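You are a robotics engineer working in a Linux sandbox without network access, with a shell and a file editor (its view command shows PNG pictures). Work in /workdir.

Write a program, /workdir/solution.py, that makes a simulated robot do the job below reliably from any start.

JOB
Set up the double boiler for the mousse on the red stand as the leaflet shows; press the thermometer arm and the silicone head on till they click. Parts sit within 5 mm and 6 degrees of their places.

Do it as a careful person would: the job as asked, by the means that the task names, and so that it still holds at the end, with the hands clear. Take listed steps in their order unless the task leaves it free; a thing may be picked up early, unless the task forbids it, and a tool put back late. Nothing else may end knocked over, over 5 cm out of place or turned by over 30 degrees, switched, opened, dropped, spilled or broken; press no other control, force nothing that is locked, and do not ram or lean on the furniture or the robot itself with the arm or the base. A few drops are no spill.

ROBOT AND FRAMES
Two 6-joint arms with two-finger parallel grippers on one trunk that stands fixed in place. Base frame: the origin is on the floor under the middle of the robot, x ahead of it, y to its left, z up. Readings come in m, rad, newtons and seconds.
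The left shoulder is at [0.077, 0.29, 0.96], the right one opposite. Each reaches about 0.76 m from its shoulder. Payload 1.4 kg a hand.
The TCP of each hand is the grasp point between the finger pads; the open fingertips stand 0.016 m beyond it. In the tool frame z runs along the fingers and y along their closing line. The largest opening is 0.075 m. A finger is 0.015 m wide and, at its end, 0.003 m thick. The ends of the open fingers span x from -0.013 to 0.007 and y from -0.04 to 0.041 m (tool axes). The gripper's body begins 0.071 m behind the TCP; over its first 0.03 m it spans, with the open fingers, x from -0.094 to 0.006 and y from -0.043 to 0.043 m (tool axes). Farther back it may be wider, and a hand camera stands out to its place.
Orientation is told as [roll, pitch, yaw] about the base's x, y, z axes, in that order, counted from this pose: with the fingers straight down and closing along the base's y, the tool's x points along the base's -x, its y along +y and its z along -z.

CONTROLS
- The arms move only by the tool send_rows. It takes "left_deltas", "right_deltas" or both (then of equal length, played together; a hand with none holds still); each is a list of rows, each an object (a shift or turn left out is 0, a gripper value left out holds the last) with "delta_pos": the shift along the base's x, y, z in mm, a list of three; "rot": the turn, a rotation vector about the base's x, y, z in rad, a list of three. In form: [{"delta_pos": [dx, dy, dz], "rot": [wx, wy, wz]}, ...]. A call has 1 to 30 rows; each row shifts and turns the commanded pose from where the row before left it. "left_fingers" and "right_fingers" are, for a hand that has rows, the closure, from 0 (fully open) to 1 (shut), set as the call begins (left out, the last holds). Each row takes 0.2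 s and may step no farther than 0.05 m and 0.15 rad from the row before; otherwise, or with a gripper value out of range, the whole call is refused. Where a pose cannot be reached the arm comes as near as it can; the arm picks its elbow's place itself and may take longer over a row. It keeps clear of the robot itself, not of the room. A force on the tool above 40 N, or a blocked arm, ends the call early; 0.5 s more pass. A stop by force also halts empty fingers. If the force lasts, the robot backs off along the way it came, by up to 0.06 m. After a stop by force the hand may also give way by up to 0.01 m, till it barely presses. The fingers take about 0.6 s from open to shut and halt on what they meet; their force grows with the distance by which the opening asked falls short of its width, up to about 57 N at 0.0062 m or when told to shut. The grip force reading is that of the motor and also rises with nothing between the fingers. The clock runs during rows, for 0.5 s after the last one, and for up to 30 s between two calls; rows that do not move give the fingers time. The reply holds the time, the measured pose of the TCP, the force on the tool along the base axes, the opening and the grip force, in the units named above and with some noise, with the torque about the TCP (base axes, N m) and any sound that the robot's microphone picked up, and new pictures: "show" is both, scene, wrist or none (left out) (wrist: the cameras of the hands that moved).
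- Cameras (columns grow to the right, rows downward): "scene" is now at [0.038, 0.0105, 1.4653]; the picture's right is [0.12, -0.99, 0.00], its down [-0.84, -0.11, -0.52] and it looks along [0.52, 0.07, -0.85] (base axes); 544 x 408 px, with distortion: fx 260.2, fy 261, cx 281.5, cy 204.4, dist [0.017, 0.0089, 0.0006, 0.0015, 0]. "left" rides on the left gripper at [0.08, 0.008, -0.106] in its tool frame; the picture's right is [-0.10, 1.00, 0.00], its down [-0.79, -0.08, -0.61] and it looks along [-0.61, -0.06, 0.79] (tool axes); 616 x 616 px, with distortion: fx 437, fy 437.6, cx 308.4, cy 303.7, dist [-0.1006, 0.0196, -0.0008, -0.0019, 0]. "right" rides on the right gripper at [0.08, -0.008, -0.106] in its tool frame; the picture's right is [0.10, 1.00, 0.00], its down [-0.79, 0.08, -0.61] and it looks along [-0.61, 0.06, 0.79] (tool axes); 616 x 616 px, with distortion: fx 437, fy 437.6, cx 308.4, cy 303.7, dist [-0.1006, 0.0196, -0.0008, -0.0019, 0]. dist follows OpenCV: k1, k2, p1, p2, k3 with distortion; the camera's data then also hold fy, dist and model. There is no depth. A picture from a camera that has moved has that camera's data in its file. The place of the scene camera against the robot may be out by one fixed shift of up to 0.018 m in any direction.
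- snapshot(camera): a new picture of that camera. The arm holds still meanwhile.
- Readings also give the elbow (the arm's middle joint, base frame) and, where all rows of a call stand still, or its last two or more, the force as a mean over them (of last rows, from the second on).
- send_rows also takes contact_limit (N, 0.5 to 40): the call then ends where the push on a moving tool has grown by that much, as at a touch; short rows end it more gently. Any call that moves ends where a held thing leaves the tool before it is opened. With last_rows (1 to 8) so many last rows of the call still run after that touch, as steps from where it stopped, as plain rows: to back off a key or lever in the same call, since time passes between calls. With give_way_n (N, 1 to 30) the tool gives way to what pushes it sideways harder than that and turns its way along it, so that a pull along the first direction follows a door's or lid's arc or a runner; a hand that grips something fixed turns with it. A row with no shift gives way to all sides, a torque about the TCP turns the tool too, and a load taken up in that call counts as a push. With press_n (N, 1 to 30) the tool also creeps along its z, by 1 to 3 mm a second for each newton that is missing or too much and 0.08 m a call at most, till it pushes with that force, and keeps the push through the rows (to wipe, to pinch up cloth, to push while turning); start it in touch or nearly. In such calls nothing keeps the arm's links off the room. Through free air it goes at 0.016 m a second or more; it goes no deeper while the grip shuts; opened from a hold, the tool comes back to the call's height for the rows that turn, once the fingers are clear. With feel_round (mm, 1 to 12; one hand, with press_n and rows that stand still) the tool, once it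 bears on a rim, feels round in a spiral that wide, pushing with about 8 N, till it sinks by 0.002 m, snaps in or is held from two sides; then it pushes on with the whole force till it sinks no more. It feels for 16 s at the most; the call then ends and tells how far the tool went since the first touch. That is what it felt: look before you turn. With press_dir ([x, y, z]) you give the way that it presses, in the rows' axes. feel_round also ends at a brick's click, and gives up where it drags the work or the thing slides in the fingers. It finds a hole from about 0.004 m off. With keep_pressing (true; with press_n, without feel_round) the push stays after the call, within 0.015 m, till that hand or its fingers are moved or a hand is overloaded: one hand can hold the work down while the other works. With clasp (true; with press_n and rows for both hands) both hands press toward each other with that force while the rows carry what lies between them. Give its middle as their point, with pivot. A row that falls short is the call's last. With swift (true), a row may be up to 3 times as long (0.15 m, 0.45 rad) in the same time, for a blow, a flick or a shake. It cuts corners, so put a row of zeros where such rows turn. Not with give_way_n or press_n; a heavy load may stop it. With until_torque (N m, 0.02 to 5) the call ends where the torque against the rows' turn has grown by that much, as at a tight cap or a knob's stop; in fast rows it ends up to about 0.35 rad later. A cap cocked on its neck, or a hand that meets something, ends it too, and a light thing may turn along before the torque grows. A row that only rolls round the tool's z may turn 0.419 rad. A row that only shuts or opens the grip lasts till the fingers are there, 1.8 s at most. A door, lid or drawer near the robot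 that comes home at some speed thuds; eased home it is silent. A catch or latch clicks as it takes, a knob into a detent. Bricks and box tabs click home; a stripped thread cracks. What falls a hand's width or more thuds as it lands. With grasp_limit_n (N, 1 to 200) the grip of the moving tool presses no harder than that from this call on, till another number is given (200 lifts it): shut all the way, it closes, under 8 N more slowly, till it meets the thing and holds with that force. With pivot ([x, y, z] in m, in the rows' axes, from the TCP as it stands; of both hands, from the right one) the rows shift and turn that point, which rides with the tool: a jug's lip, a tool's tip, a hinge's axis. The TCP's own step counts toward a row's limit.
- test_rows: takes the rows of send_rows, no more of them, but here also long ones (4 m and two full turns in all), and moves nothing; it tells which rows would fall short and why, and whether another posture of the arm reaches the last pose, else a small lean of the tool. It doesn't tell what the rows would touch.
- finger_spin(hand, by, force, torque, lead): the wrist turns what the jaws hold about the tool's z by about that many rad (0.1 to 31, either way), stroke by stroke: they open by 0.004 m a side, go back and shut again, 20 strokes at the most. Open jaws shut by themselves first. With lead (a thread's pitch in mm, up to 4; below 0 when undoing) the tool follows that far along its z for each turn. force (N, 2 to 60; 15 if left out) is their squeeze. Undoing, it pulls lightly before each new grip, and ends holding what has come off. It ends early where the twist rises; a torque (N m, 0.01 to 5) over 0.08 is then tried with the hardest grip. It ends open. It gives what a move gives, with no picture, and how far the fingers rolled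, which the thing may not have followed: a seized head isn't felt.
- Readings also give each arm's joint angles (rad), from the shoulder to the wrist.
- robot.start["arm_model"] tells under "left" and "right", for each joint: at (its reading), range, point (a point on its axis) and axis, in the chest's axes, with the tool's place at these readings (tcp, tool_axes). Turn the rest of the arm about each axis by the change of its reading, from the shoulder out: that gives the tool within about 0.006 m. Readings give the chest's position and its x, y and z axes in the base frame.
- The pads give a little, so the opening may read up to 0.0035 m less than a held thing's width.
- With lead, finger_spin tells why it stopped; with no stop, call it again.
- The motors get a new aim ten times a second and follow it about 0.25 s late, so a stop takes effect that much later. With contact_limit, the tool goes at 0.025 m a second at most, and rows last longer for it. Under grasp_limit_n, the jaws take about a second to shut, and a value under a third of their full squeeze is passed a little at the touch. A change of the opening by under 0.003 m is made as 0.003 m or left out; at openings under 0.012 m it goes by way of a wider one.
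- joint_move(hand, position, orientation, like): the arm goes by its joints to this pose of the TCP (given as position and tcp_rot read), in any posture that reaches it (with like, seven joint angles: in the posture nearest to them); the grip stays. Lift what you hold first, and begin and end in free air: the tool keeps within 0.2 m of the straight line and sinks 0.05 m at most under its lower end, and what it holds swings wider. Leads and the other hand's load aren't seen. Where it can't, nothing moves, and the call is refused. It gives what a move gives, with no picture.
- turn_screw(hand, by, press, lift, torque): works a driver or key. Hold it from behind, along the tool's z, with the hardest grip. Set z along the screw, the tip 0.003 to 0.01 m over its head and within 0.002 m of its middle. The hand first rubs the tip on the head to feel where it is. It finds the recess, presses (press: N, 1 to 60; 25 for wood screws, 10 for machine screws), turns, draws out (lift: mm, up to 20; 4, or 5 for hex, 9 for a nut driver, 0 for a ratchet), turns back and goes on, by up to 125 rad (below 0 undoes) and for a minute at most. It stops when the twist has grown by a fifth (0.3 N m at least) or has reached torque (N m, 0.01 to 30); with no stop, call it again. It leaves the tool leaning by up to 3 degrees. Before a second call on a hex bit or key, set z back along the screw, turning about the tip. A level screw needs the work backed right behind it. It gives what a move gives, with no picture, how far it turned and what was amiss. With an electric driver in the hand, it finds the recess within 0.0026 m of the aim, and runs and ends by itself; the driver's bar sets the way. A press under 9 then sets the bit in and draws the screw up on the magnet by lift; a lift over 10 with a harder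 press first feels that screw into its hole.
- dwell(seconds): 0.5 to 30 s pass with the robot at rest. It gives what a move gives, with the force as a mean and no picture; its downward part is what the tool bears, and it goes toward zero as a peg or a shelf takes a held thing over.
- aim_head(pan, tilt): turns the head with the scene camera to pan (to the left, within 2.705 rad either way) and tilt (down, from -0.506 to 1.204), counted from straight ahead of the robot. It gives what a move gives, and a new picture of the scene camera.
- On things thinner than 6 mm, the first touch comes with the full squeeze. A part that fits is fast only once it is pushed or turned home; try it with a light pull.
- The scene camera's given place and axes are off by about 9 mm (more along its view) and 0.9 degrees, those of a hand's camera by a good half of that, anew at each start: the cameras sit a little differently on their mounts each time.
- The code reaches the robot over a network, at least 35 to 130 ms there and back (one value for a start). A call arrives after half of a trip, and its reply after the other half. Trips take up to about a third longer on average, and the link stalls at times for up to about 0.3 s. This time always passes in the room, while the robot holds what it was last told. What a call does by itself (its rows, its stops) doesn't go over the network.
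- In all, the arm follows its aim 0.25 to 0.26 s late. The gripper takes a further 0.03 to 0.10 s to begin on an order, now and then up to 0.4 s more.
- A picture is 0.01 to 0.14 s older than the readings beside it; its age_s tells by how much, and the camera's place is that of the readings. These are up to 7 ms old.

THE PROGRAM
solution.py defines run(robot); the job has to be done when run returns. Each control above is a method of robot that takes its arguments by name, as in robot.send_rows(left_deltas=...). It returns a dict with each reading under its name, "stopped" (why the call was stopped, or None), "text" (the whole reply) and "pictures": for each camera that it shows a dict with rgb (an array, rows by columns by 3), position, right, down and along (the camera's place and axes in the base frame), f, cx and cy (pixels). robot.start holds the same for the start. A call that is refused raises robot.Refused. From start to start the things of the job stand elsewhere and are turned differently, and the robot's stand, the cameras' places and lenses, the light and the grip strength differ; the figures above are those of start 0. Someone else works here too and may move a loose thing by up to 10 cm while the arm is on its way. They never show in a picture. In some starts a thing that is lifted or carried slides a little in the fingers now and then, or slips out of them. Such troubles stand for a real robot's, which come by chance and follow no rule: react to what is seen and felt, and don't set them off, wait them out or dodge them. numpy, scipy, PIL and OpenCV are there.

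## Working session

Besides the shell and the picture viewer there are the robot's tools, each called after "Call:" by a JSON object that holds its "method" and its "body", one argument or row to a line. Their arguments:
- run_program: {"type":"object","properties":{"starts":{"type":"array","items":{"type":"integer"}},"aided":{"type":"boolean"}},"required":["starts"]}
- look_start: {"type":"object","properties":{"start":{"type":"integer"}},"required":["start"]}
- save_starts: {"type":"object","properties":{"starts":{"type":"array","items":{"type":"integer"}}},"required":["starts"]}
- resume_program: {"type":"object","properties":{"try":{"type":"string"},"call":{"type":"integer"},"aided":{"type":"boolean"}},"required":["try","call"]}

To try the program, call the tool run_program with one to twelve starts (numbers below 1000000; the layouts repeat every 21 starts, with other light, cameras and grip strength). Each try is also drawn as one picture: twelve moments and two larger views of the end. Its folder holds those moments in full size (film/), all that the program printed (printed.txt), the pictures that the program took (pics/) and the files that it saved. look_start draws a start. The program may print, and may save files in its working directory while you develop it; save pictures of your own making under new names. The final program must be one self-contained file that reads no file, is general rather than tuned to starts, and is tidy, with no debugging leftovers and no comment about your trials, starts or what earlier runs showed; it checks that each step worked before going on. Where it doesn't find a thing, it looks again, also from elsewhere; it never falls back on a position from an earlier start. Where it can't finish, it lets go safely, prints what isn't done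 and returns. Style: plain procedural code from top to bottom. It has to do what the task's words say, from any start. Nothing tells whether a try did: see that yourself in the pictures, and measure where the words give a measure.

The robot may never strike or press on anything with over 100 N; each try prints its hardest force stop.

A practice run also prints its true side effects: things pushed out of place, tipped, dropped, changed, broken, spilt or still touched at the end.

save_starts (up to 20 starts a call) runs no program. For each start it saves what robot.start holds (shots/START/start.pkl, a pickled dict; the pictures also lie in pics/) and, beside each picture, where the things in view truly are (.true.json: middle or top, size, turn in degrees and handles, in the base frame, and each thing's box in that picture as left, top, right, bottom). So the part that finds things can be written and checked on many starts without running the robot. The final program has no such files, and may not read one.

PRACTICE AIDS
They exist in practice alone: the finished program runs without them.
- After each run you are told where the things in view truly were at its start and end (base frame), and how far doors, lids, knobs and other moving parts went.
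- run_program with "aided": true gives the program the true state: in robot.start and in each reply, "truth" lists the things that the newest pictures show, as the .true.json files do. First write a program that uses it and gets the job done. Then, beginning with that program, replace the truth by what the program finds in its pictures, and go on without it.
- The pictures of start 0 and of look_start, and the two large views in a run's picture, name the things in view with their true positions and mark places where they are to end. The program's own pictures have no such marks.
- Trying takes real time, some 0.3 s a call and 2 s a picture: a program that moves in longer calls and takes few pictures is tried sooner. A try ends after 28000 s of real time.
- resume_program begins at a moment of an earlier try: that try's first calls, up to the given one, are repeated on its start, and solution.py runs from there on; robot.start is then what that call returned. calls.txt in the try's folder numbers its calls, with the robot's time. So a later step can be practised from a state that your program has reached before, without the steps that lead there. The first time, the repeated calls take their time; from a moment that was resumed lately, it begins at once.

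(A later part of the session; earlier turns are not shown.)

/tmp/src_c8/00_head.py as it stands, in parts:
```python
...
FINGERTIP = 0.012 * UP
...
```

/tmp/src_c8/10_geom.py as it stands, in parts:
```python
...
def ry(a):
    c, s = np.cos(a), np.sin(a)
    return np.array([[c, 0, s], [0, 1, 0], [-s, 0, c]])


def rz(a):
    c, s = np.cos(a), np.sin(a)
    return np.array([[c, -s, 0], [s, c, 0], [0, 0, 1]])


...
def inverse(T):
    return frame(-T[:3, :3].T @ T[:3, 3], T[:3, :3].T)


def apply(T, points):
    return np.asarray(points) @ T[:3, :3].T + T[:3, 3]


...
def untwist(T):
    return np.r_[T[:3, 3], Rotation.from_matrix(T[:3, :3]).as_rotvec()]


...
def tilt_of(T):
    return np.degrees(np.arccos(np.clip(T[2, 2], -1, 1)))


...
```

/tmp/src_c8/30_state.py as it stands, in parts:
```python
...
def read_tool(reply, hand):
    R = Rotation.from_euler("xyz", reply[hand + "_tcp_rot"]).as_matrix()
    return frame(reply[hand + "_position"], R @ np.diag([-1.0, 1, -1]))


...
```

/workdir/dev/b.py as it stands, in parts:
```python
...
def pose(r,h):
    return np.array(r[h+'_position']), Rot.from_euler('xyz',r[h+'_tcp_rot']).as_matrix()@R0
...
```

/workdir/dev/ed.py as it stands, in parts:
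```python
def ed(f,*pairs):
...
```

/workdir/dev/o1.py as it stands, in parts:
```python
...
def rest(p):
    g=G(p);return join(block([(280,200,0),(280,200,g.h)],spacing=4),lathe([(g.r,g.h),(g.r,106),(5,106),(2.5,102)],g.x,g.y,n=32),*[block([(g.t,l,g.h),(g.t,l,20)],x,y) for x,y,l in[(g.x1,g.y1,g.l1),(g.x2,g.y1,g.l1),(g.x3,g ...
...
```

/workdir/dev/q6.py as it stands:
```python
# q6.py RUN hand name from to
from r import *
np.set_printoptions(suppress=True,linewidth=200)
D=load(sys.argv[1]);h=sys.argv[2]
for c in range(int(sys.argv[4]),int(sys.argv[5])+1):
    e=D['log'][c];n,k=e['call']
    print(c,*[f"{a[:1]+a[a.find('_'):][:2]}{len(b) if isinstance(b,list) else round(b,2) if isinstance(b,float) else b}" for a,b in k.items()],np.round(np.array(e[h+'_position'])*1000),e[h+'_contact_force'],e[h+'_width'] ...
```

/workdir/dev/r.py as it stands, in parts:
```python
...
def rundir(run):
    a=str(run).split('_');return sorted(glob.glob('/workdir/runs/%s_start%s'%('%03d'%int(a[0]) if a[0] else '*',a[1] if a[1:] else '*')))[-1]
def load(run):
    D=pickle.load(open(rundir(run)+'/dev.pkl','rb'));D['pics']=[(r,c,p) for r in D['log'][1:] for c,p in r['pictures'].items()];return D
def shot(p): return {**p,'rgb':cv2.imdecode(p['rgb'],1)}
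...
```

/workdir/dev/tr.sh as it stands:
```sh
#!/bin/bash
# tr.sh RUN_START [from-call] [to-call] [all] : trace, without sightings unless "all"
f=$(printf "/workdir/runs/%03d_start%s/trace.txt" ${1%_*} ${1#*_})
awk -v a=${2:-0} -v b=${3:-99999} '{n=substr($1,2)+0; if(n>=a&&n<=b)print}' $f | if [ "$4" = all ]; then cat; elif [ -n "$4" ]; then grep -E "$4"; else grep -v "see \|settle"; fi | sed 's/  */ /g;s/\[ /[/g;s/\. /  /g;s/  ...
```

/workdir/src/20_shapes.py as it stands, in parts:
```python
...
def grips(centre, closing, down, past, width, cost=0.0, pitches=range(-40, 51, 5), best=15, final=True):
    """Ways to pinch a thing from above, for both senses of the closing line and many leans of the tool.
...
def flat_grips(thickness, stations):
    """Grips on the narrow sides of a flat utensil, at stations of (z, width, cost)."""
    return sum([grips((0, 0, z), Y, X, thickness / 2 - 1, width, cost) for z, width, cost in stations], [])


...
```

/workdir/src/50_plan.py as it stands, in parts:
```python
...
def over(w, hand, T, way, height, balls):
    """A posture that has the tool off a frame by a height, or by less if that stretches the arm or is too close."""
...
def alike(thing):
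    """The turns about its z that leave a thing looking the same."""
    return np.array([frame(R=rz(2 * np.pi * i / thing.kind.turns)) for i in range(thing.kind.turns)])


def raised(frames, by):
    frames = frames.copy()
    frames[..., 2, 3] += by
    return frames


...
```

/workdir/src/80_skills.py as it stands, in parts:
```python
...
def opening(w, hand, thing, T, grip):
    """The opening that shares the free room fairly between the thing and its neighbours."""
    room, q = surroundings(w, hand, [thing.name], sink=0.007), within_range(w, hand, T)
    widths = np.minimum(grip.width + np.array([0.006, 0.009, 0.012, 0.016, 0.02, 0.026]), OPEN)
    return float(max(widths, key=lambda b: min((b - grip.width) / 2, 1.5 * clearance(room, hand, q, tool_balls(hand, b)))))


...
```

```bash
cd /workdir/dev; ./tr.sh 36_65 | grep -i "beech\|fingers" | tail -22 | cut -c1-150; ./tr.sh 35_51 | grep -i "beech\|REPLY" | tail -22 | cut -c1-150
```

```text
[305 p117] fingers right 0 -> 47.0 49.9
[323 p125] fingers right 0 -> 49.8 5.3
[325 p125] fingers right 75 -> 75.0 0.0
[327 p127] MOVE beech sp right gap 13 grip [0 0 198.] from [310 -398 759.] q [-11 62 58 60 90 -12.]
[337 p129] fingers right 0 -> 45.6 23.8
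[340 p129] SETBACK the beech sp slipped out of the fingers
[341 p129] AGAIN beech sp
[343 p130] FOUND beech sp right 130 [427.2 -396.4 764.4] [0.96] tilt 90
[345 p131] AGAIN done beech sp [2.9 -0.5 -35.2] 
[345 p131] MOVE beech sp right gap 14 grip [0 0 198.] from [312 -399 764.] q [-11 64 53 63 90 -12.]
[354 p133] fingers right 0 -> 45.6 24.0
[357 p135] MOVE beech sp right gap 0 grip [0 0 198.] from [312 -399 794.] q [-11 60 54 65 90 -12.]
[360 p135] SETBACK the beech sp slipped out of the fingers
[361 p135] AGAIN beech sp
[363 p136] FOUND beech sp right 136 [455.6 -380 764.5] [0.98] tilt 90
[365 p137] AGAIN done beech sp [-28.1 -17.7 -69.4] 
[365 p137] MOVE beech sp right gap 23 grip [0 0 198.] from [341 -390 765.] q [-8 65 50 60 89 -13.]
[375 p139] fingers right 0 -> 45.4 25.0
[378 p141] MOVE beech sp right gap 0 grip [0 0 198.] from [341 -390 793.] q [-8 62 49 64 89 -13.]
[393 p145] fingers right 0 -> 45.9 4.8
[395 p145] fingers right 52 -> 52.9 0.0
[397 p147] PLACED beech sp [0.2 -0.7 -2.6 -0 -0.3 -2.7] 
[454 p158] MOVE beech sp left gap 12 grip [0 0 184.] from [367 137 745.] q [-3 44 95 38 94 57.]
[466 p160] REPLY stopped in row 6 (left hand): the held thing left the tool; the commanded pose is now the measured one []
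[468 p160] SETBACK the beech sp slipped out of the fingers
[469 p160] AGAIN beech sp
[471 p161] FOUND beech sp left 161 [423.5 237.8 742 ] [0.93] tilt 90
[473 p162] AGAIN done beech sp [2.7 -0.4 -36.8] 
[473 p162] MOVE beech sp left gap 7 grip [0 0 184.] from [367 138 742.] q [-3 45 94 40 95 58.]
[484 p166] MOVE beech sp left gap 0 grip [0 0 184.] from [369 138 776.] q [-3 41 92 45 95 58.]
[485 p166] REPLY stopped in row 5 (left hand): the held thing left the tool; the commanded pose is now the measured one []
[487 p166] SETBACK the beech sp slipped out of the fingers
[488 p166] AGAIN beech sp
[490 p167] FOUND beech sp left 167 [444.5 244.7 741.7] [0.69] tilt 90
[494 p169] AGAIN done beech sp [-33.2 -7.8 -84.1] 
[494 p169] MOVE beech sp left gap 8 grip [0 0 184.] from [379 150 743.] q [-3 51 84 44 95 53.]
[506 p171] REPLY stopped in row 7 (left hand): the held thing left the tool; the commanded pose is now the measured one []
[508 p171] SETBACK the beech sp slipped out of the fingers
[509 p171] AGAIN beech sp
[511 p172] FOUND beech sp left 172 [448.7 254.8 741.1] [0.78] tilt 89
[515 p174] AGAIN done beech sp [6.3 13.5 -39.6] 
[515 p174] MOVE beech sp left gap 5 grip [0 0 184.] from [382 166 738.] q [-4 52 82 44 95 50.]
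[529 p178] MOVE beech sp left gap 0 grip [0 0 184.] from [380 163 777.] q [-4 48 80 50 94 50.]
[548 p184] PLACED beech sp [0.3 -1.8 -1.7 -0.2 0 -1.9] 
```

```bash
cd /workdir/dev; python3 q6.py 36_65 right beech 336 340 | cut -c1-140;python3 q6.py 36_65 right beech 353 359 | cut -c1-140; python3 q6.py 36_65 right beech 374 381 | cut -c1-140; python3 q6.py 35_51 left beech 462 467 | cut -c1-140;  python3 q6.py 35_51 left beech 480 486 | cut -c1-140;  python3 q6.py 35_51 left beech 503 507 | cut -c1-140; ./tr.sh 36_70 | grep -i "beech\|REPLY" | tail -9 | cut -c1-150; python3 r.py 36_65 "[134,140,142]" 3 450 raw
```

```text
336 r_d2 [ 500. -401.  777.] [-8.7, 1.4, 1.3] 0.075 0.1  [ 417. -402.  763.] -91 90
337 r_d6 r_f1.0 g_l28 [ 500. -402.  777.] [-8.5, 1.4, 0.4] 0.0456 23.8  [ 417. -402.  763.] -90 90
338 r_d7 [ 500. -401.  815.] [-1.4, -0.5, -1.5] 0.0322 0.2  [ 419. -402.  763.] -90 90
339 hdleft pn3 on3 le7 [ 500. -401.  814.] [-0.4, 0.2, -0.9] 0.012 0.1  [ 419. -402.  763.] -90 90
340 hdright pn3 on3 le7 [ 500. -401.  814.] [-0.5, -0.7, 0.7] 0.0 8.3  [ 419. -402.  763.] -90 90
353 r_d2 [ 500. -401.  775.] [-2.6, 0.8, 1.6] 0.075 0.1  [ 419. -402.  763.] -90 90
354 r_d6 r_f1.0 g_l28 [ 499. -401.  772.] [-1.6, 1.2, 1.6] 0.0456 24.0  [ 419. -402.  763.] -90 90
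355 r_d7 [ 500. -400.  807.] [0.4, 0.2, -2.6] 0.0456 23.5  [ 420. -402.  797.] -90 90
356 r_d1 swwrist [ 500. -400.  807.] [-1.3, 0.1, -2.5] 0.0456 23.8  [ 419. -402.  797.] -90 90
357 l_d1 swscene [ 500. -400.  807.] [-0.1, -0.2, -3.1] 0.0456 23.8  [ 420. -402.  797.] -90 90
358 r_d30 [ 553. -357.  865.] [0.2, 1.1, 0.0] 0.0064 0.1  [ 448. -387.  763.] -86 90
359 hdleft pn3 on3 le7 [ 553. -357.  865.] [-0.6, 0.3, 0.1] 0.0 4.7  [ 448. -387.  763.] -86 90
374 r_d2 [ 531. -380.  777.] [-8.7, 2.3, 0.6] 0.0745 0.1  [ 448. -387.  763.] -86 90
375 r_d6 r_f1.0 g_l28 [ 531. -380.  777.] [-4.6, 0.7, 1.1] 0.0454 25.0  [ 448. -387.  763.] -86 90
376 r_d7 [ 532. -381.  811.] [-1.4, 0.2, -1.9] 0.0454 24.7  [ 448. -387.  796.] -86 90
377 r_d1 swwrist [ 531. -381.  812.] [-0.8, 0.5, -2.0] 0.0454 24.6  [ 448. -387.  797.] -86 90
378 l_d1 swscene [ 531. -381.  812.] [-0.7, -0.6, -2.3] 0.0454 24.7  [ 448. -387.  797.] -86 90
379 r_d30 [ 526.  -80. 1120.] [0.3, -0.4, 1.8] 0.0454 24.6  [ 531.  -84. 1043.] -91 3
380 r_d8 [ 514.  -88. 1005.] [0.0, 1.1, 1.9] 0.0454 24.9  [521. -92. 929.] -91 1
381 l_d12 l_f0.0 [ 514.  -88. 1005.] [0.1, -0.4, 2.0] 0.0454 24.9  [521. -92. 929.] -91 1
462 l_d8 l_f0.05 [445. 301. 760.] [1.0, -0.1, 1.9] 0.0711 0.1  [413. 243. 743.] -29 90
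463 l_d2 [447. 302. 758.] [-3.0, 0.0, 0.8] 0.0711 0.1  [413. 243. 743.] -29 90
464 l_d2 [443. 302. 756.] [-2.1, -0.1, 1.4] 0.0711 0.1  [413. 243. 743.] -29 90
465 l_d6 l_f1.0 g_l28 [442. 301. 755.] [-2.6, 0.0, 0.9] 0.0444 27.3  [411. 244. 743.] -28 90
466 l_d7 [442. 301. 793.] [-0.3, -0.4, -2.5] 0.0147 0.0  [413. 245. 743.] -28 90
467 hdleft pn3 on3 le7 [442. 302. 793.] [-0.1, -1.0, 0.6] 0.0 19.5  [413. 245. 743.] -28 90
480 l_d2 [445. 304. 758.] [-4.2, -0.5, 1.1] 0.0651 0.0  [413. 245. 743.] -28 90
481 l_d6 l_f1.0 g_l28 [446. 305. 757.] [-5.5, -1.0, 0.8] 0.0441 27.6  [413. 245. 743.] -28 90
482 l_d7 [448. 305. 792.] [-1.0, 0.4, -3.8] 0.0441 27.7  [415. 245. 778.] -28 90
483 l_d1 swwrist [447. 305. 792.] [-0.1, -0.2, -3.0] 0.0441 27.5  [415. 245. 778.] -28 90
484 l_d1 swscene [447. 305. 792.] [0.6, -0.9, -3.4] 0.0441 27.7  [415. 245. 778.] -28 90
485 l_d30 [507. 309. 853.] [0.0, 1.0, -0.4] 0.0 0.0  [434. 252. 743.] -33 90
486 hdleft pn3 on3 le7 [507. 309. 853.] [-0.8, 1.0, -0.4] 0.0 43.6  [434. 252. 743.] -33 90
503 l_d2 [473. 308. 758.] [2.4, -1.0, 1.0] 0.0651 0.1  [434. 252. 743.] -33 90
504 l_d2 [470. 308. 758.] [-3.2, -0.4, 1.8] 0.0651 0.0  [434. 252. 743.] -33 90
505 l_d6 l_f1.0 g_l28 [469. 307. 758.] [-4.6, -0.9, 0.9] 0.0435 27.6  [436. 259. 743.] -34 90
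506 l_d7 [468. 307. 795.] [0.4, -0.3, -2.4] 0.015 0.1  [438. 263. 743.] -35 90
507 hdleft pn3 on3 le7 [468. 307. 795.] [0.9, 0.2, -0.6] 0.0 13.8  [438. 263. 743.] -35 90
[375 p140] MOVE beech sp right gap 0 grip [0 0 198.] from [301 -362 799.] q [-6 50 71 54 90 -9.]
[376 p140] REPLY stopped in row 7 (right hand): the held thing left the tool; the commanded pose is now the measured one []
[378 p140] SETBACK the beech sp slipped out of the fingers
[379 p140] AGAIN beech sp
[381 p141] FOUND beech sp right 141 [446.3 -333 761.2] [0.93] tilt 90
[383 p142] AGAIN done beech sp [-22.5 -22.3 -78.8] 
[383 p142] MOVE beech sp right gap 20 grip [0 0 184.] from [333 -351 760.] q [-2 56 69 50 90 -11.]
[397 p146] MOVE beech sp right gap 0 grip [0 0 184.] from [332 -350 799.] q [-2 54 65 57 90 -11.]
[416 p152] PLACED beech sp [-0 0.6 -1 0.4 0.4 2.7] 
```

View /workdir/dev/v.jpg

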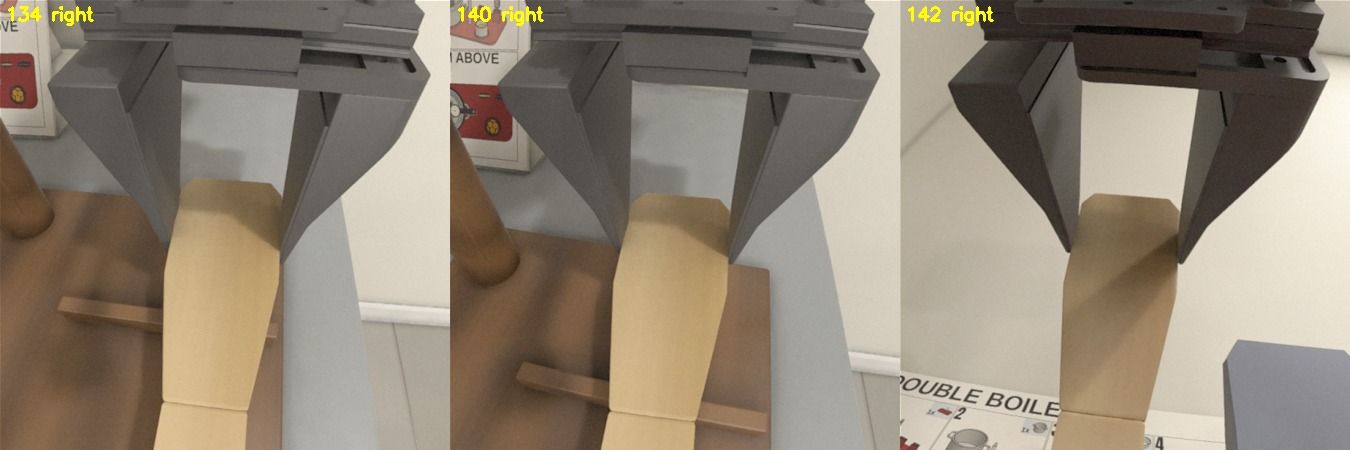

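```bash
cd /workdir/dev; cat > q13.py <<'E'
# slides in the fingers, by the filter's in-hand pose
from r import *
np.set_printoptions(suppress=True,linewidth=200,precision=1)
for d in sorted(glob.glob('/workdir/runs/03[3-9]*/dev.pkl')+glob.glob('/workdir/runs/02[3-6]*/dev.pkl')) if not sys.argv[1:] else [rundir(a)+'/dev.pkl' for a in sys.argv[1:]]:
    run=d.split('/')[-2].replace('_start','_');D=load(run);last={}
    for i,e in enumerate(D['log']):
        if 'state' not in e: continue
        for n,v in e['state']['things'].items():
            if not v[1]: last.pop(n,None);continue
            if n in last:
                T=v[0]@inverse(last[n][0]);sh=(apply(T,FINGERTIP)-FINGERTIP)*1000;ro=np.degrees(untwist(T)[3:])
                if np.linalg.norm(sh)>3.5 or np.linalg.norm(ro[1])>6: print(run,i,n,last[n][1],'shift',sh,'turn',ro,'g',-read_tool(e,v[1])[2,:3])
            last[n]=(v[0],last.get(n,(0,0))[1]+1)
E
timeout 550 python3 q13.py | cut -c1-130 | tail -70
```

```text
034_45 378 silicone head 1 shift [-1.5  0.9  5.2] turn [-0.1 -3.3  0.3] g [-0.1 -0.   1. ]
034_45 386 silicone head 3 shift [ 1.5 -0.5 -3.6] turn [-0.1  3.5 -0.2] g [ 1. -0.  0.]
034_58 202 chunk 3 1 shift [-1.6 -0.5 -3.6] turn [-0.3  1.5 -0.2] g [-0.3 -0.   0.9]
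034_58 274 thermometer arm 1 shift [6.2 0.3 3.1] turn [-5.  -0.4 16.2] g [-0.3  0.   1. ]
034_61 277 thermometer 3 shift [ 2.8 -0.3 -2.9] turn [ 0.1  1.5 -0.2] g [1.  0.  0.3]
034_69 258 thermometer arm 1 shift [-3.9  0.1  3.1] turn [-1.6  0.9 -1.4] g [0.7 0.  0.7]
034_69 341 thermometer 3 shift [-2.2  0.3  3.3] turn [ 0.4 -0.8 -0.2] g [1. 0. 0.]
034_69 400 silicone head 1 shift [-1.2  0.2  4.4] turn [ 0.2 -2.6 -0. ] g [ 0.1 -0.1  1. ]
034_69 408 silicone head 3 shift [ 4.2 -0.1 -2. ] turn [ 0.5  2.8 -0.1] g [ 1.  -0.1 -0.2]
034_75 350 thermometer 3 shift [ 3.7  0.  -4.2] turn [0.1 1.5 0. ] g [ 0.9 -0.   0.4]
034_75 463 silicone head 1 shift [-2.9  0.1  4.1] turn [ 0.8 -3.1  0.1] g [0.1 0.  1. ]
034_75 472 silicone head 3 shift [ 2.1 -0.2 -4.4] turn [-0.4  3.2 -0.1] g [ 1.  -0.1 -0.1]
034_83 291 thermometer 3 shift [-2.5  0.6  4.1] turn [-0.9  0.4 -0.8] g [ 1.  -0.   0.3]
034_83 353 silicone head 1 shift [-3.5  0.2  4.8] turn [ 0.7 -3.3  0.4] g [-0.  0.  1.]
034_83 359 silicone head 3 shift [ 1.6 -0.2 -4. ] turn [-0.6  3.2 -0.5] g [ 1. -0.  0.]
035_46 105 pot 3 shift [-2.3 -0.3  2.9] turn [ 0.5 -1.5  0.5] g [ 0.2 -0.2  1. ]
035_46 440 silicone head 1 shift [-1.8  0.2  3.7] turn [ 0.9 -2.7  0.5] g [-0. -0.  1.]
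035_49 284 thermometer 1 shift [-3.1 -0.2  2.1] turn [-0.6  1.  -0.5] g [ 0.2 -0.5  0.8]
035_50 226 thermometer arm 3 shift [-2.   0.3  3.8] turn [-1.  -0.9  0.6] g [ 0.4 -0.   0.9]
035_50 254 thermometer 3 shift [-3.5 -0.1  4.7] turn [-0.3 -1.3  0.5] g [ 0.8 -0.   0.6]
035_50 305 silicone head 1 shift [-2.1  0.5  4.5] turn [-0.2 -4.6 -0.5] g [-0.4  0.   0.9]
035_50 312 silicone head 3 shift [ 1.4 -0.3 -3.4] turn [0.4 4.4 0.3] g [0.9 0.  0.3]
035_51 241 cup 3 shift [ 4.4 -0.1  1.9] turn [ 0.7 -0.8  0.1] g [ 0.6 -0.   0.8]
035_51 296 thermometer 1 shift [ 2.3  0.7 -2.5] turn [ 0.6 -0.4  0.2] g [ 0.5 -0.4  0.8]
035_51 321 thermometer 3 shift [ 2.  -0.5 -5.6] turn [-0.5 -3.4  0.9] g [0.9 0.  0.4]
035_51 413 silicone head 1 shift [-1.4  0.4  3.9] turn [ 0.6 -2.2  0.1] g [ 0.1 -0.   1. ]
035_53 219 thermometer arm 1 shift [-0.8  0.5  0.3] turn [-6.9 -7.1 -2.5] g [0.6 0.1 0.8]
035_55 273 thermometer 3 shift [-3.  -0.4  5.5] turn [0.5 1.3 0.1] g [0.8 0.  0.6]
035_57 349 silicone head 1 shift [-4.4  0.5  6. ] turn [ 0.7 -3.3  0.3] g [ 0. -0.  1.]
035_57 355 silicone head 3 shift [ 2.  -0.6 -5. ] turn [-0.6  3.1 -0.4] g [ 1.   0.  -0.1]
035_59 341 silicone head 1 shift [-2.7  0.3  4.7] turn [ 0.4 -3.   0.3] g [0. 0. 1.]
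035_59 349 silicone head 3 shift [ 2.  -0.3 -4.1] turn [-0.4  3.1 -0.3] g [ 1.  -0.1 -0. ]
035_68 91 pot 3 shift [-2.4  0.   2.7] turn [ 0.8 -2.3 -0. ] g [ 0.3 -0.3  0.9]
035_68 343 thermometer 3 shift [ 2.6  0.1 -4.1] turn [-0.6 -2.8  0.1] g [1.  0.1 0.2]
035_68 409 silicone head 1 shift [-0.6  0.1  3.9] turn [ 0.8 -2.4  0.5] g [ 0.1 -0.1  1. ]
035_68 419 silicone head 3 shift [ 1.2 -0.2 -3.4] turn [-0.9  2.6 -0.4] g [ 1.   0.1 -0.1]
035_84 242 thermometer arm 1 shift [-5.2  0.   4.9] turn [-12.5   0.5 -12.1] g [ 0.7 -0.   0.7]
035_84 251 thermometer arm 3 shift [ 2.5  0.2 -3.7] turn [2.9 0.7 2.5] g [ 0.7 -0.   0.7]
035_84 381 silicone head 1 shift [-3.9  0.2  4.8] turn [ 0.1 -2.  -0.2] g [ 0.1 -0.   1. ]
035_84 388 silicone head 3 shift [ 6.6 -0.2 -1.2] turn [-0.   3.8  0.5] g [ 1.  -0.  -0.2]
036_104 276 thermometer 3 shift [-2.7 -0.1  3.1] turn [-0.3 -2.1 -0.4] g [1.  0.  0.3]
036_104 332 silicone head 1 shift [-2.8  0.4  5.1] turn [ 0.4 -3.  -0.1] g [0. 0. 1.]
036_104 338 silicone head 3 shift [ 2.1 -0.5 -4.7] turn [-0.1  3.1  0. ] g [ 1. -0. -0.]
036_105 186 chunk 3 1 shift [-18.7   0.4   4.1] turn [ 0.2 30.1 -1.4] g [ 0.3 -0.1  1. ]
036_105 366 thermometer arm 1 shift [-4.  -0.3  1. ] turn [ -9.3  -1.  -11.1] g [ 0.7 -0.   0.7]
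036_105 498 silicone head 1 shift [-2.6  0.3  4.8] turn [ 0.1 -2.8  0.2] g [ 0.1 -0.   1. ]
036_105 507 silicone head 3 shift [ 1.8 -0.3 -4.1] turn [-0.2  2.9 -0.2] g [ 1.  -0.  -0.1]
036_64 247 thermometer 1 shift [ 3.5 -0.  -2.7] turn [0.3 4.5 0.1] g [-0.  0.  1.]
036_66 91 pot 4 shift [-0.7  0.1  3.5] turn [-0.2 -1.9  1.2] g [ 0.2 -0.2  1. ]
036_67 139 chunk 2 3 shift [-0.1 -0.   3.6] turn [-0.6 -1.3  0.4] g [0.3 0.  1. ]
036_67 356 silicone head 1 shift [-2.3  0.1  3. ] turn [-0.2 -2.6 -0. ] g [-0. -0.  1.]
036_70 216 cup 3 shift [1.9 0.  5.4] turn [-0.7  0.3 -0. ] g [ 0.5 -0.   0.9]
036_70 235 thermometer arm 1 shift [ 2.6  0.3 -3.1] turn [-13.7   0.5 -13.2] g [0.7 0.  0.7]
036_70 345 silicone head 1 shift [-2.   0.2  3.6] turn [ 0.4 -2.7  0.4] g [-0.1 -0.   1. ]
036_70 353 silicone head 3 shift [ 1.3 -0.1 -3.3] turn [-0.8  2.9 -0.4] g [ 1. -0.  0.]
036_77 173 chunk 3 1 shift [-3.2 -0.2  0.1] turn [ 2.8 -6.4 -2.8] g [-0.  -0.3  1. ]
036_77 343 silicone head 1 shift [-3.5  0.4  5.4] turn [ 0.5 -2.6  0.1] g [ 0. -0.  1.]
036_77 349 silicone head 3 shift [ 2.2 -0.5 -4.8] turn [-0.5  2.9 -0.3] g [ 1.  -0.  -0.1]
036_81 268 thermometer arm 1 shift [ 2.2  0.7 -2.7] turn [-12.6   0.5 -13.7] g [0.8 0.  0.6]
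036_81 329 thermometer 3 shift [-0.  -0.2  4.1] turn [ 0.   0.6 -0.3] g [0.9 0.  0.5]
036_81 345 thermometer 8 shift [-1.8 -0.2  6.8] turn [-1.5  3.5 -0.3] g [0.9 0.  0.5]
036_81 347 thermometer 9 shift [ 1.5  0.1 -5. ] turn [-0.1  1.6 -1.2] g [0.9 0.  0.4]
036_82 309 silicone head 1 shift [-2.6  0.2  3.2] turn [ 0.7 -2.9  0. ] g [ 0. -0.  1.]
036_82 318 silicone head 3 shift [ 1.4 -0.3 -3.4] turn [-0.2  3.  -0.1] g [ 1.  0. -0.]
036_90 244 thermometer arm 3 shift [-2.3  0.2  3.5] turn [ 1.2  0.1 -1.4] g [ 0.7 -0.   0.7]
036_90 319 thermometer 3 shift [-3.3  0.6  2.6] turn [-0.2 -3.6 -0.4] g [0.9 0.  0.4]
036_90 323 thermometer 4 shift [-1.6 -0.8  3.1] turn [-2.1  1.9  0.5] g [0.9 0.  0.4]
036_96 122 bowl 3 shift [ 2.2  0.1 -2.8] turn [-1.1  0.5 -0.6] g [ 0.7 -0.1  0.7]
036_96 154 chunk 1 3 shift [ 2.1  0.  -2.9] turn [-1.6  2.4 -1.1] g [ 0.6 -0.   0.8]
036_96 370 thermometer 3 shift [-2.8  0.4  3.5] turn [ 0.1 -2.  -0.6] g [1.  0.  0.2]
```

```bash
cd /workdir/dev; ls -t | head -40 | tr '\n' ' '; echo; cat log.py | cut -c1-260; grep -l "slip\|drop" *.py
```

```text
q13.py v.jpg q12.py q11.py q10.py q8.py q9.py q7.py q6.py q5.py q4.py q3.py q2.py q1.py t10.py t9.py d6.py d5.py d4.py d3.py c8.py g5.py log.py t8.py c7.py chk.py sv.py l9.py sv2.py g4.py g3.py g2.py l8.py l5.py l7.py l6.py l4.py l3.py l2.py l1.py 

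# ==== development logging
import pickle as _pk, time as _tm, traceback as _tb
np.set_printoptions(precision=1, suppress=True, linewidth=220)
LOG = []; EV = []; _W = []; NPIC = [0]
def say(*a): print(f"[{len(LOG)-1} t{LOG[-1]['t']:.0f} p{NPIC[0]-1}]", *a, file=_OUT, flush=True)
def _snap():
    if not _W: return None
    w = _W[0]
    return dict(x=w.x.copy(), P=w.P.copy(), things={t.name: (t.pose, t.hand, list(t.merits), {k: getattr(t, k, None) for k in ('first', 'on_stand', 'lost', 'pressed', 'missed', 'handled', 'clicked', 'allowed', 'heading')}) for t in w.things.values()}, arms={h:
                misc={k: getattr(w, k, None) for k in ('clutter', 'centre', 'steps', 'left_limit', 'table')}, greys={c: [np.median(g, 0)] if g else [] for c, g in w.greys.items()})
class _Robot:
    def __init__(s, r): s.r = r; s.start = r.start; s.Refused = r.Refused; LOG.append({k: v for k, v in r.start.items() if k != 'pictures'})
    def __getattr__(s, n):
        def f(**k):
            r = getattr(s.r, n)(**k); e = dict(r); e['call'] = (n, k); e['pictures'] = {}
            for c, p in r['pictures'].items():
                e['pictures'][c] = {**p, 'rgb': cv2.imencode('.png', p['rgb'])[1]}; NPIC[0] += 1
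            LOG.append(e)
            odd = [l for l in r['text'].split('\n') if l.split(':')[0] not in r or 'heard' in l]
            if r['stopped'] or odd: say('REPLY', r['stopped'], odd)
            return r
        return f
def _wrap(name, after=None, before=None):
    if name not in globals(): return
    g = globals()[name]
    def f(*a, **k):
        b = before(*a, **k) if before else None
        r = g(*a, **k)
        if after: after(r, b, *a, **k)
        return r
    globals()[name] = f
_wrap('new_world', lambda r, b, *a: _W.append(r))
_wrap('photograph', lambda r, b, *a: (LOG[-1].update(state=_snap()), [setattr(p, 'n', NPIC[0] - len(LOG[-1]['pictures']) + list(LOG[-1]['pictures']).index(p.camera)) for p in r]))
_wrap('sighting', lambda r, b, w, pic, t, leeway=0, **k: r and (EV.append((getattr(pic, 'n', -1), t.name, r.T, r.match)), say(f"   see {pic.camera[0]}{getattr(pic, 'n', -1)} {t.name} m{r.match:.2f} w{r.weakest:.2f} s{r.surprise:.0f} sh{r.share:.2f}", 'wide' * 
_wrap('observe_fingers', lambda r, b, w, pic: say('fingers', pic.camera, r, w.x[w.arms[pic.camera].at + MOUNT] * 1000))
_wrap('settle', lambda r, b, w, h, T, p, play, *a, **k: say(f'   settle {r} n{len(LOG)-b}', miss(w, h, T, p) * 1000, 'bias', w.arms[h].bias * 1000), lambda *a, **k: len(LOG))
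_mv = lambda r, b, w, t, *a, **k: r and say('MOVE', t.name, r.hand, f'gap {r.gap*1000:.0f} grip', r.grip.centre * 1000, 'from', (pose_of(w, t)[:3, 3] * 1000).round(), '' if r.stop is None else f'STOP {(r.stop[:3, 3] * 1000).round()}', 'q', np.degrees(joints_fo
_wrap('choose_move', _mv); _wrap('choose_press', lambda r, *a: r and (say('REGRIP'), _mv(r, *a)))
_wrap('review', lambda r, b, w: say('REVIEW', *[f"{n[-4:]}:{np.linalg.norm(e[:3])*1000:.1f}/{np.degrees(np.linalg.norm(e[3:])):.0f}" for n in w.steps for e in [place_error(w, w.things[n])]]))
_wrap('sink', lambda r, b, w, t, place, h, push, **k: say(f'   sink to {h*1000:.0f} push {push}:', untwist(inverse(place) @ pose_of(w, t)) * [1000, 1000, 1000, 57.3, 57.3, 57.3], 'F', LOG[-1][t.hand + '_contact_force']))
_wrap('work_fingers', lambda r, b, w, h, width, *a: say(f'   fingers {h} {width*1000:.0f} -> {w.arms[h].width*1000:.1f}', LOG[-1][h + '_grasp_force']))
_wrap('press_home', lambda r, b, w, t, home: say('   press', w.heard, [round(e[t.hand + '_position'][2] * 1000, 1) for e in LOG[b - 1:]], untwist(inverse(home) @ pose_of(w, t)) * [1000, 1000, 1000, 57.3, 57.3, 57.3]), lambda *a, **k: len(LOG))
_wrap('drive', lambda r, b, w, h, path, push=0, *a, **k: LOG[-1].update(drive=dict(h=h, q0=b[0], bias=b[1], fr=b[2], goal=path[-1], q=true_joints(w, h), push=np.max(push), n=len(path), ok=r, way=getattr(w.arms[h], 'way', 0), held=w.arms[h].held and w.arms[h].h
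_wrap('spot', lambda r, b, w, pic, t, *a, **k: r and say('FOUND', t.name, pic.camera, getattr(pic, 'n', -1), middle_of(w, t) * 1000, [round(float(m), 2) for m in t.merits], 'tilt', round(np.degrees(np.arccos(t.pose[2, 2] * .99999)))))
_wrap('seat', lambda r, b, w, t, *a: say('PLACED', t.name, place_error(w, t) * [1e3, 1e3, 1e3, 57.3, 57.3, 57.3], 'click' * bool(t.clicked), 'MISSED' * bool(t.missed)))
_wrap('find_again', lambda r, b, w, t: say('AGAIN done', t.name, (middle_of(w, t) - b) * 1000, place_error(w, t) * [1e3, 1e3, 1e3, 57.3, 57.3, 57.3] if t.on_stand else ''), lambda w, t: (say('AGAIN', t.name), middle_of(w, t))[1])
_wrap('survey', lambda r, b, w: (LOG[-1].update(surveyed=_snap()), say('SURVEYED', [(t.name[-5:], [int(100 * m) for m in t.merits]) for t in known(w) if t.merits])))
_init = Setback.__init__
Setback.__init__ = lambda s, *a: (_init(s, *a), say('SETBACK', *a))[0]
_run = run
def run(robot):
    global _OUT
    _OUT = open('trace.txt', 'w'); t0 = _tm.process_time()
    try: _run(_Robot(robot))
    finally:
        say('END cpu', round(_tm.process_time() - t0))
        _pk.dump(dict(log=LOG, ev=EV, end=_snap()), open('dev.pkl', 'wb'))
q7.py
```

```bash
cd /workdir/dev; cp -r ../src /tmp/src_c10a; cat > /tmp/e2.py <<'E'
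from ed import ed
ed('20',
'''def kind(pieces''','''def stance(tip, roll=0):
    """The turn of a thing that is rolled about its z and then tipped about y, both in degrees."""
    return ry(np.radians(tip)) @ rz(np.radians(roll))


def kind(pieces''',
("""    turns: how often it looks alike""","""    edges = np.vstack([piece[0]"""),
'''    turns: how often it looks alike in a full turn; rests: the stances in which it can lie; stops: those in which it may
    be let go on the way; lead: how deep it goes into its place; play: how far off it may be on entering; press: the
    push that seats it; floor: the height at which a utensil usually lies; snug: how far it is turned in its socket;
    mouth and glass: radius and height of a vessel's opening.
    """
''',
"""    hulls = sum([piece[1] for piece in pieces], [])
""","""    for key in ("rests", "stops"):
        facts[key] = [stance(*np.ravel(angles)) for angles in facts.get(key, [0])]
    hulls = sum([piece[1] for piece in pieces], [])
""",
"yaws=np.pi, rests=[0], stops=[0], floor","yaws=np.pi, floor",
"""        grips=flat_grips(9, [(138, 20, 0), (120, 20, 0.3), (100, 20, 1), (70, 20, 1), (45, 20, 1.5)]),
        turns=2, rests=[90], stops=[90], floor=0.02, lead=0.043, play=0.0007, press=4, colour=(0.58, 0.02, -0.01))""",
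"""        grips=flat_grips(9, [(138, 20, 0), (120, 20, 0.3), (100, 20, 1), (70, 20, 1), (45, 20, 1.5)])
        + edge_grips(9, 20, [135, 110, 80, 50]),
        turns=2, rests=[90, (90, 90)], stops=[90, (90, 50)], floor=0.02, lead=0.043, play=0.0007, press=4,
        colour=(0.58, 0.02, -0.01))""",
"""(34, 50, 0), (42, 50, 0.2)]),
        turns=2, rests=[90], stops=[90], floor""","""(34, 50, 0), (42, 50, 0.2)]) + edge_grips(11, 50, [20, 35]),
        turns=2, rests=[90, (90, 90)], stops=[90, (90, 55)], floor""",
'''def leaflet_kind''','''def edge_grips(thickness, width, stations):
    """Grips on the flat sides of a utensil that stands on its edge, good only for tipping it over."""
    return sum([grips((0, 0, z) + (8 - width / 2) * down, X, down, 8, thickness, 1, final=False)
                for z in stations for down in (Y, -Y)], [])


def leaflet_kind''')
ed('50',
"R = rz(yaw) @ ry(np.radians(rest))","R = rz(yaw) @ rest",
'''def free_poses(''','''def lies_as(thing, pose, rest):
    return (rest[2] @ alike(thing)[:, :3, :3] @ pose[2, :3]).max() > 0.97


def free_poses(''',
"if abs(tilt_of(pose) - rest) < 10 and","if lies_as(thing, pose, rest) and",
"downs = -ry(np.radians(rest))[2] @","downs = -rest[2] @",
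"""                tried = [set(""","""                pose = raised(pose, overhang(w, thing))
                tried = [set(""",
'''def holds(''','''def overhang(w, thing):
    """How far the fingertips stand out below a held thing, beyond what its grip provides for."""
    if not thing.hand:
        return 0
    grip = w.arms[thing.hand].grip
    return max(apply(inverse(thing.pose) - grip.tool, FINGERTIP) @ grip.down - 0.003, 0)


def holds(''')
ed('70',
"(shape.turns if rest % 180 == 0 else 1)","(shape.turns if abs(rest[2, 2]) > 0.999 else 1)",
"""    unusual = 0.03 if thing.handled or shape.rests[0] else 0.12
    scored = [(score - unusual * (i > 0), i, T) for i, rest in enumerate(shape.rests)
""","""    unusual = 0.03 if thing.handled or thing.name == "thermometer" else 0.12
    rests = shape.rests if thing.handled or not shape.floor else shape.rests[:1]
    scored = [(score - unusual * (i > 0), i, T) for i, rest in enumerate(rests)
""")
ed('80',
"    deeper = np.clip(spare - 0.002, 0, 0.003) if thing.kind.floor else np.clip(spare - sunk, -0.004, 0)\n",
"    deeper = np.clip(0.75 * (spare - 0.001), 0, 0.008) if thing.kind.floor else np.clip(spare - sunk, -0.004, 0)\n",
"abs(tilt_of(place) - thing.kind.rests[0]) > 20","not lies_as(thing, place, thing.kind.rests[0])")
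E
PYTHONPATH=. python3 /tmp/e2.py; grep -n "tilt_of" ../src/*.py *.py | cut -c1-120; sed -n 85,118p ../src/20_shapes.py; cat p1.py | cut -c1-240
```

```text
../src/10_geom.py:65:def tilt_of(T):
sv.py:42:        u=min(tr[k],key=lambda u:np.linalg.norm(apply(G,u['centre'])-middle_of(w,t)));d=np.linalg.norm(apply(G@
                                         cost=cost + ((pitch - best) / 50) ** 2, final=final, swing=0.0))
    return found


def stance(tip, roll=0):
    """The turn of a thing that is rolled about its z and then tipped about y, both in degrees."""
    return ry(np.radians(tip)) @ rz(np.radians(roll))


def kind(pieces, solids=(), flat=False, **facts):
    """What is known of a sort of thing.

    turns: how often it looks alike in a full turn; rests: the stances in which it can lie; stops: those in which it may
    be let go on the way; lead: how deep it goes into its place; play: how far off it may be on entering; press: the
    push that seats it; floor: the height at which a utensil usually lies; snug: how far it is turned in its socket;
    mouth and glass: radius and height of a vessel's opening.
    """
    edges = np.vstack([piece[0] for piece in pieces])
    size = np.ptp(edges[:, :3], axis=0)
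    points = edges[:1, :3]
    apart = np.full(len(edges), np.inf)
    for _ in range(70):
        apart = np.minimum(apart, np.linalg.norm(edges[:, :3] - points[-1], axis=1))
        points = np.vstack([points, edges[apart.argmax(), :3]])
    usual = dict(turns=1, yaws=np.pi, floor=0.0, colour=(0, 0, 0), grips=[], clicks=False,
                 mass=0.02, squeeze=200, lead=0.0, play=0.001, press=2, vessel=False, glass=None, mouth=None,
                 match=0.55, snug=0.042)
    for key in ("rests", "stops"):
        facts[key] = [stance(*np.ravel(angles)) for angles in facts.get(key, [0])]
    hulls = sum([piece[1] for piece in pieces], [])
    core = points[np.random.default_rng(0).integers(len(points), size=(3, 1500))].mean(0)
    core = core[np.any([(core @ faces[:, :3].T + faces[:, 3] < 0).all(1) for faces in hulls], 0)][:70]
    screens = hulls[:1] if "mouth" in facts else hulls[int(flat):]
    return SimpleNamespace(edges=edges, hulls=hulls, screens=screens, solids=solids, points=points, core=core, flat=flat,
from s import *
for s in eval(sys.argv[1]):
    w=true_world(s);out=[];t0=time.time()
    for name in w.steps:
        t=w.things[name]
        if t.pose is not None:
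          try:
            for k in range(3):
                m=choose_move(w,t);ch=m.hand,[g is m.grip for g in t.kind.grips].index(True);p=ways_to_pick(w,t)[ch];u=m.stop is None and ways_to_put(w,t)[ch]
                out.append(f"{name.split()[-1][:4]}:{m.hand[0]}{p.cost:.0f}"+(f"/{u.cost:.0f}" if u else '>'))
                if u: break
                t.pose=m.stop
            if t.kind.clicks and not can_press(t,m.grip):
                t.pose=raised(goal_of(w,t),.003);m=choose_press(w,t);out.append(f'REGRIP {m.hand[0]} gap{m.gap*1000:.0f}' if m else '!!NOPRESS')
          except Setback as e: out.append('!!'+str(e).upper())
        t.pose=goal_of(w,t)
    print(s,f'{time.time()-t0:.0f}s',' '.join(out))
```

```bash
cd /workdir/dev; for f in d6.py d5.py t10.py t9.py; do echo "== $f"; cut -c1-220 $f | head -30; done; grep -l "resume\|restore(" *.py *.sh
```

```text
== d6.py
from s import *
O=pickle.load(open(sorted(glob.glob('/workdir/runs/*/out.pkl'))[-1],'rb'))
np.set_printoptions(formatter={'float':lambda x:'%.1f'%x})
for key in dict.fromkeys(o[:2] for o in O):
    R=[o for o in O if o[:2]==key];qa,goal,lead,q,jr,t=[np.array([o[i] for o in R]) for i in range(2,8)]
    e=np.array([np.linalg.norm((forward('right',a)-forward('right',b))[:3,3]) for a,b in zip(q,goal)])*1000
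    d=(np.delete(jr,2,1)-q)*1000
    print(key,f'tcp err med {np.median(e):.1f} max {e.max():.1f} dt {np.median(np.diff(t)):.1f}','joint err',((q-goal)*1000).mean(0)[1:4],((q-goal)*1000).std(0)[1:4],'read-model',d.mean(0),d.std(0),{o[8] for o in R})
== d5.py
from s import *
R=[r for r in pickle.load(open('/tmp/drives.pkl','rb')) if not r['push'] and not r['held'] and r['run'].startswith(sys.argv[1])]
g=lambda k:np.array([r[k] for r in R])
moved=g('q')-g('q0');err=g('q')-g('goal');need=(g('bias')+g('fr')*g('way')-err)*1000;n=g('n');q=g('goal')
felt=np.array([-jacobian(r['h'],r['qr']).T@np.r_[r['F'],r['M']]/STIFFNESS for r in R])*1000
mad=lambda v:f"{np.median(v):4.0f}±{1.48*np.median(abs(v-np.median(v))):3.0f}"
for j in (1,2,3):
  print('joint',j)
  for lo,hi in ((20,30),(30,40),(40,50),(50,65),(65,85),(85,160)):
    s=(np.degrees(q[:,2])>lo)&(np.degrees(q[:,2])<hi);o=[]
    for sg in (1,-1):
        k=s&(g('way')[:,j]*sg>.9)&(moved[:,j]*sg>.004);o.append(f"{sg:+} need {mad(need[k,j])} felt {mad(felt[k,j])} ({k.sum():3})")
    print(lo,hi,*o,'diff',mad((need-felt)[s,j]))
np.set_printoptions(formatter={'float':lambda x:'%.0f'%x})
if sys.argv[2:]:
  for r,a,b in zip(R,need,felt):
    if r['run']==sys.argv[2] and r['i'] in eval(sys.argv[3]): print(r['i'],np.degrees(r['goal'][2]).round(),'lead',((r['bias']+r['fr']*r['way'])*1000)[1:4],'need',a[1:4],'felt',b[1:4],'diff',(a-b)[1:4])
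== t10.py
def run(robot):
    w=new_world(robot);h='right';arm=w.arms[h];rng=np.random.default_rng(1)
    np.set_printoptions(formatter={'float':lambda x:'%.0f'%x})
    def jm(aim):
        T=forward(h,aim)
        r=robot.joint_move(hand=h,position=T[:3,3].tolist(),orientation=Rotation.from_matrix(T[:3,:3]@np.diag([-1.,1,-1])).as_euler('xyz').tolist(),like=np.insert(aim,2,0).tolist())
        arm.aim=aim;return take_readings(w,r)
    def rows(*aims):
        F=[forward(h,a) for a in (arm.aim,)+aims];arm.aim=aims[-1]
        r=take_readings(w,robot.send_rows(right_deltas=[{"delta_pos": (1000 * (b - a)[:3, 3]).tolist(), "rot": (untwist(b @ inverse(a))[3:]).tolist()} for a,b in zip(F,F[1:])]))
        return ((np.delete(r['right_joint angles'],2)-aims[-1])*1000)[1:4]
    jm(parked(h))
    def both(q0,d,hold=1):
        d=np.r_[0,d,0,0]/1000;o=[rows(q0,q0+s*d/3,q0+s*d*2/3,q0+s*d,q0+s*d,q0+s*d,*[q0+s*d*k for k in(.8,.6,.4,.2,0)],*[q0]*hold) for s in(1,-1)]
        return f'mid {(o[0]+o[1])/2} half {(o[0]-o[1])/2}'
    for e in (35,50):
        q0=np.radians([-15,35-e/3,e,45,90,0]);jm(q0)
        for k in range(4):
            print(e,k,'all',both(q0,[70,50,50]),'| null',both(q0,[70,-140,70]),'| held',both(q0,[70,-140,70],8))
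            for _ in range(5): rows(q0,q0+rng.choice([-1,1],6)*[.005,.025,.016,.016,.013,.012])
== t9.py
import pickle as pk
V=[0]
NULL=np.array([0,1,-2,1,0,0])/6**.5
def drive(w, hand, path, push=0.0, carried=1.0, **options):
    arm = w.arms[hand]
    last, way, slack, aims = true_joints(w, hand), np.zeros(6), arm.slack, [arm.aim]
    free_run = np.maximum(0.003 - w.x[arm.at + BACKLASH], 0.001)
    ramp=[1]*len(path)
    if V[0]==3 and len(path)==2: path=path+path+path[:1];ramp=[.4,.7,.87,1,1]
    for q, k in zip(path, ramp):
        way = np.clip(way + (q - last) / 0.0022, -1, 1)
        slack = np.clip(slack + (q - last) / free_run, -1, 1)
        lead = arm.bias + arm.friction * way*k
        if V[0]: tau=weight_torque(hand,q)[1]-8.5;lead[1]+=tau*(1.75*way[1]*k-.55)/1000
        aim = np.clip(q - joint_error(w, hand, q, slack) + lead, LOWEST - [0, 0, 0.12, 0.045, 0.05, 0.05], HIGHEST + 0.04)
        step = untwist(inverse(forward(hand, aims[-1])) @ forward(hand, aim))
        pieces = int(max(np.linalg.norm(step[:3]) / 0.047, np.linalg.norm(step[3:]) / 0.143)) + 1
        aims += list(np.linspace(aims[-1], aim, pieces + 1)[1:])
        last = q
    frames = [forward(hand, aim) for aim in aims]
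    rows = [{"delta_pos": (1000 * (b - a)[:3, 3]).tolist(), "rot": untwist(b @ inverse(a))[3:].tolist()} for a, b in zip(frames, frames[1:])]
    for i in range(0, len(rows), 30):
        if not send(w, {hand: rows[i:i + 30]}, **options)["whole"]: print('stop');return False
    arm.aim, arm.way = aims[-1], way
    return True
def idle(q,e,mm):
    most=mm/1000/(0.106*np.sin(q[2]-.24));return NULL*np.clip(NULL@e,-most,most)*(q[2]<1.2)
def drive_freely(w, hand, path, **options):
    arm = w.arms[hand]
    if not drive(w, hand, path + path[-1:], **options): return False
f1.py
r.py
```

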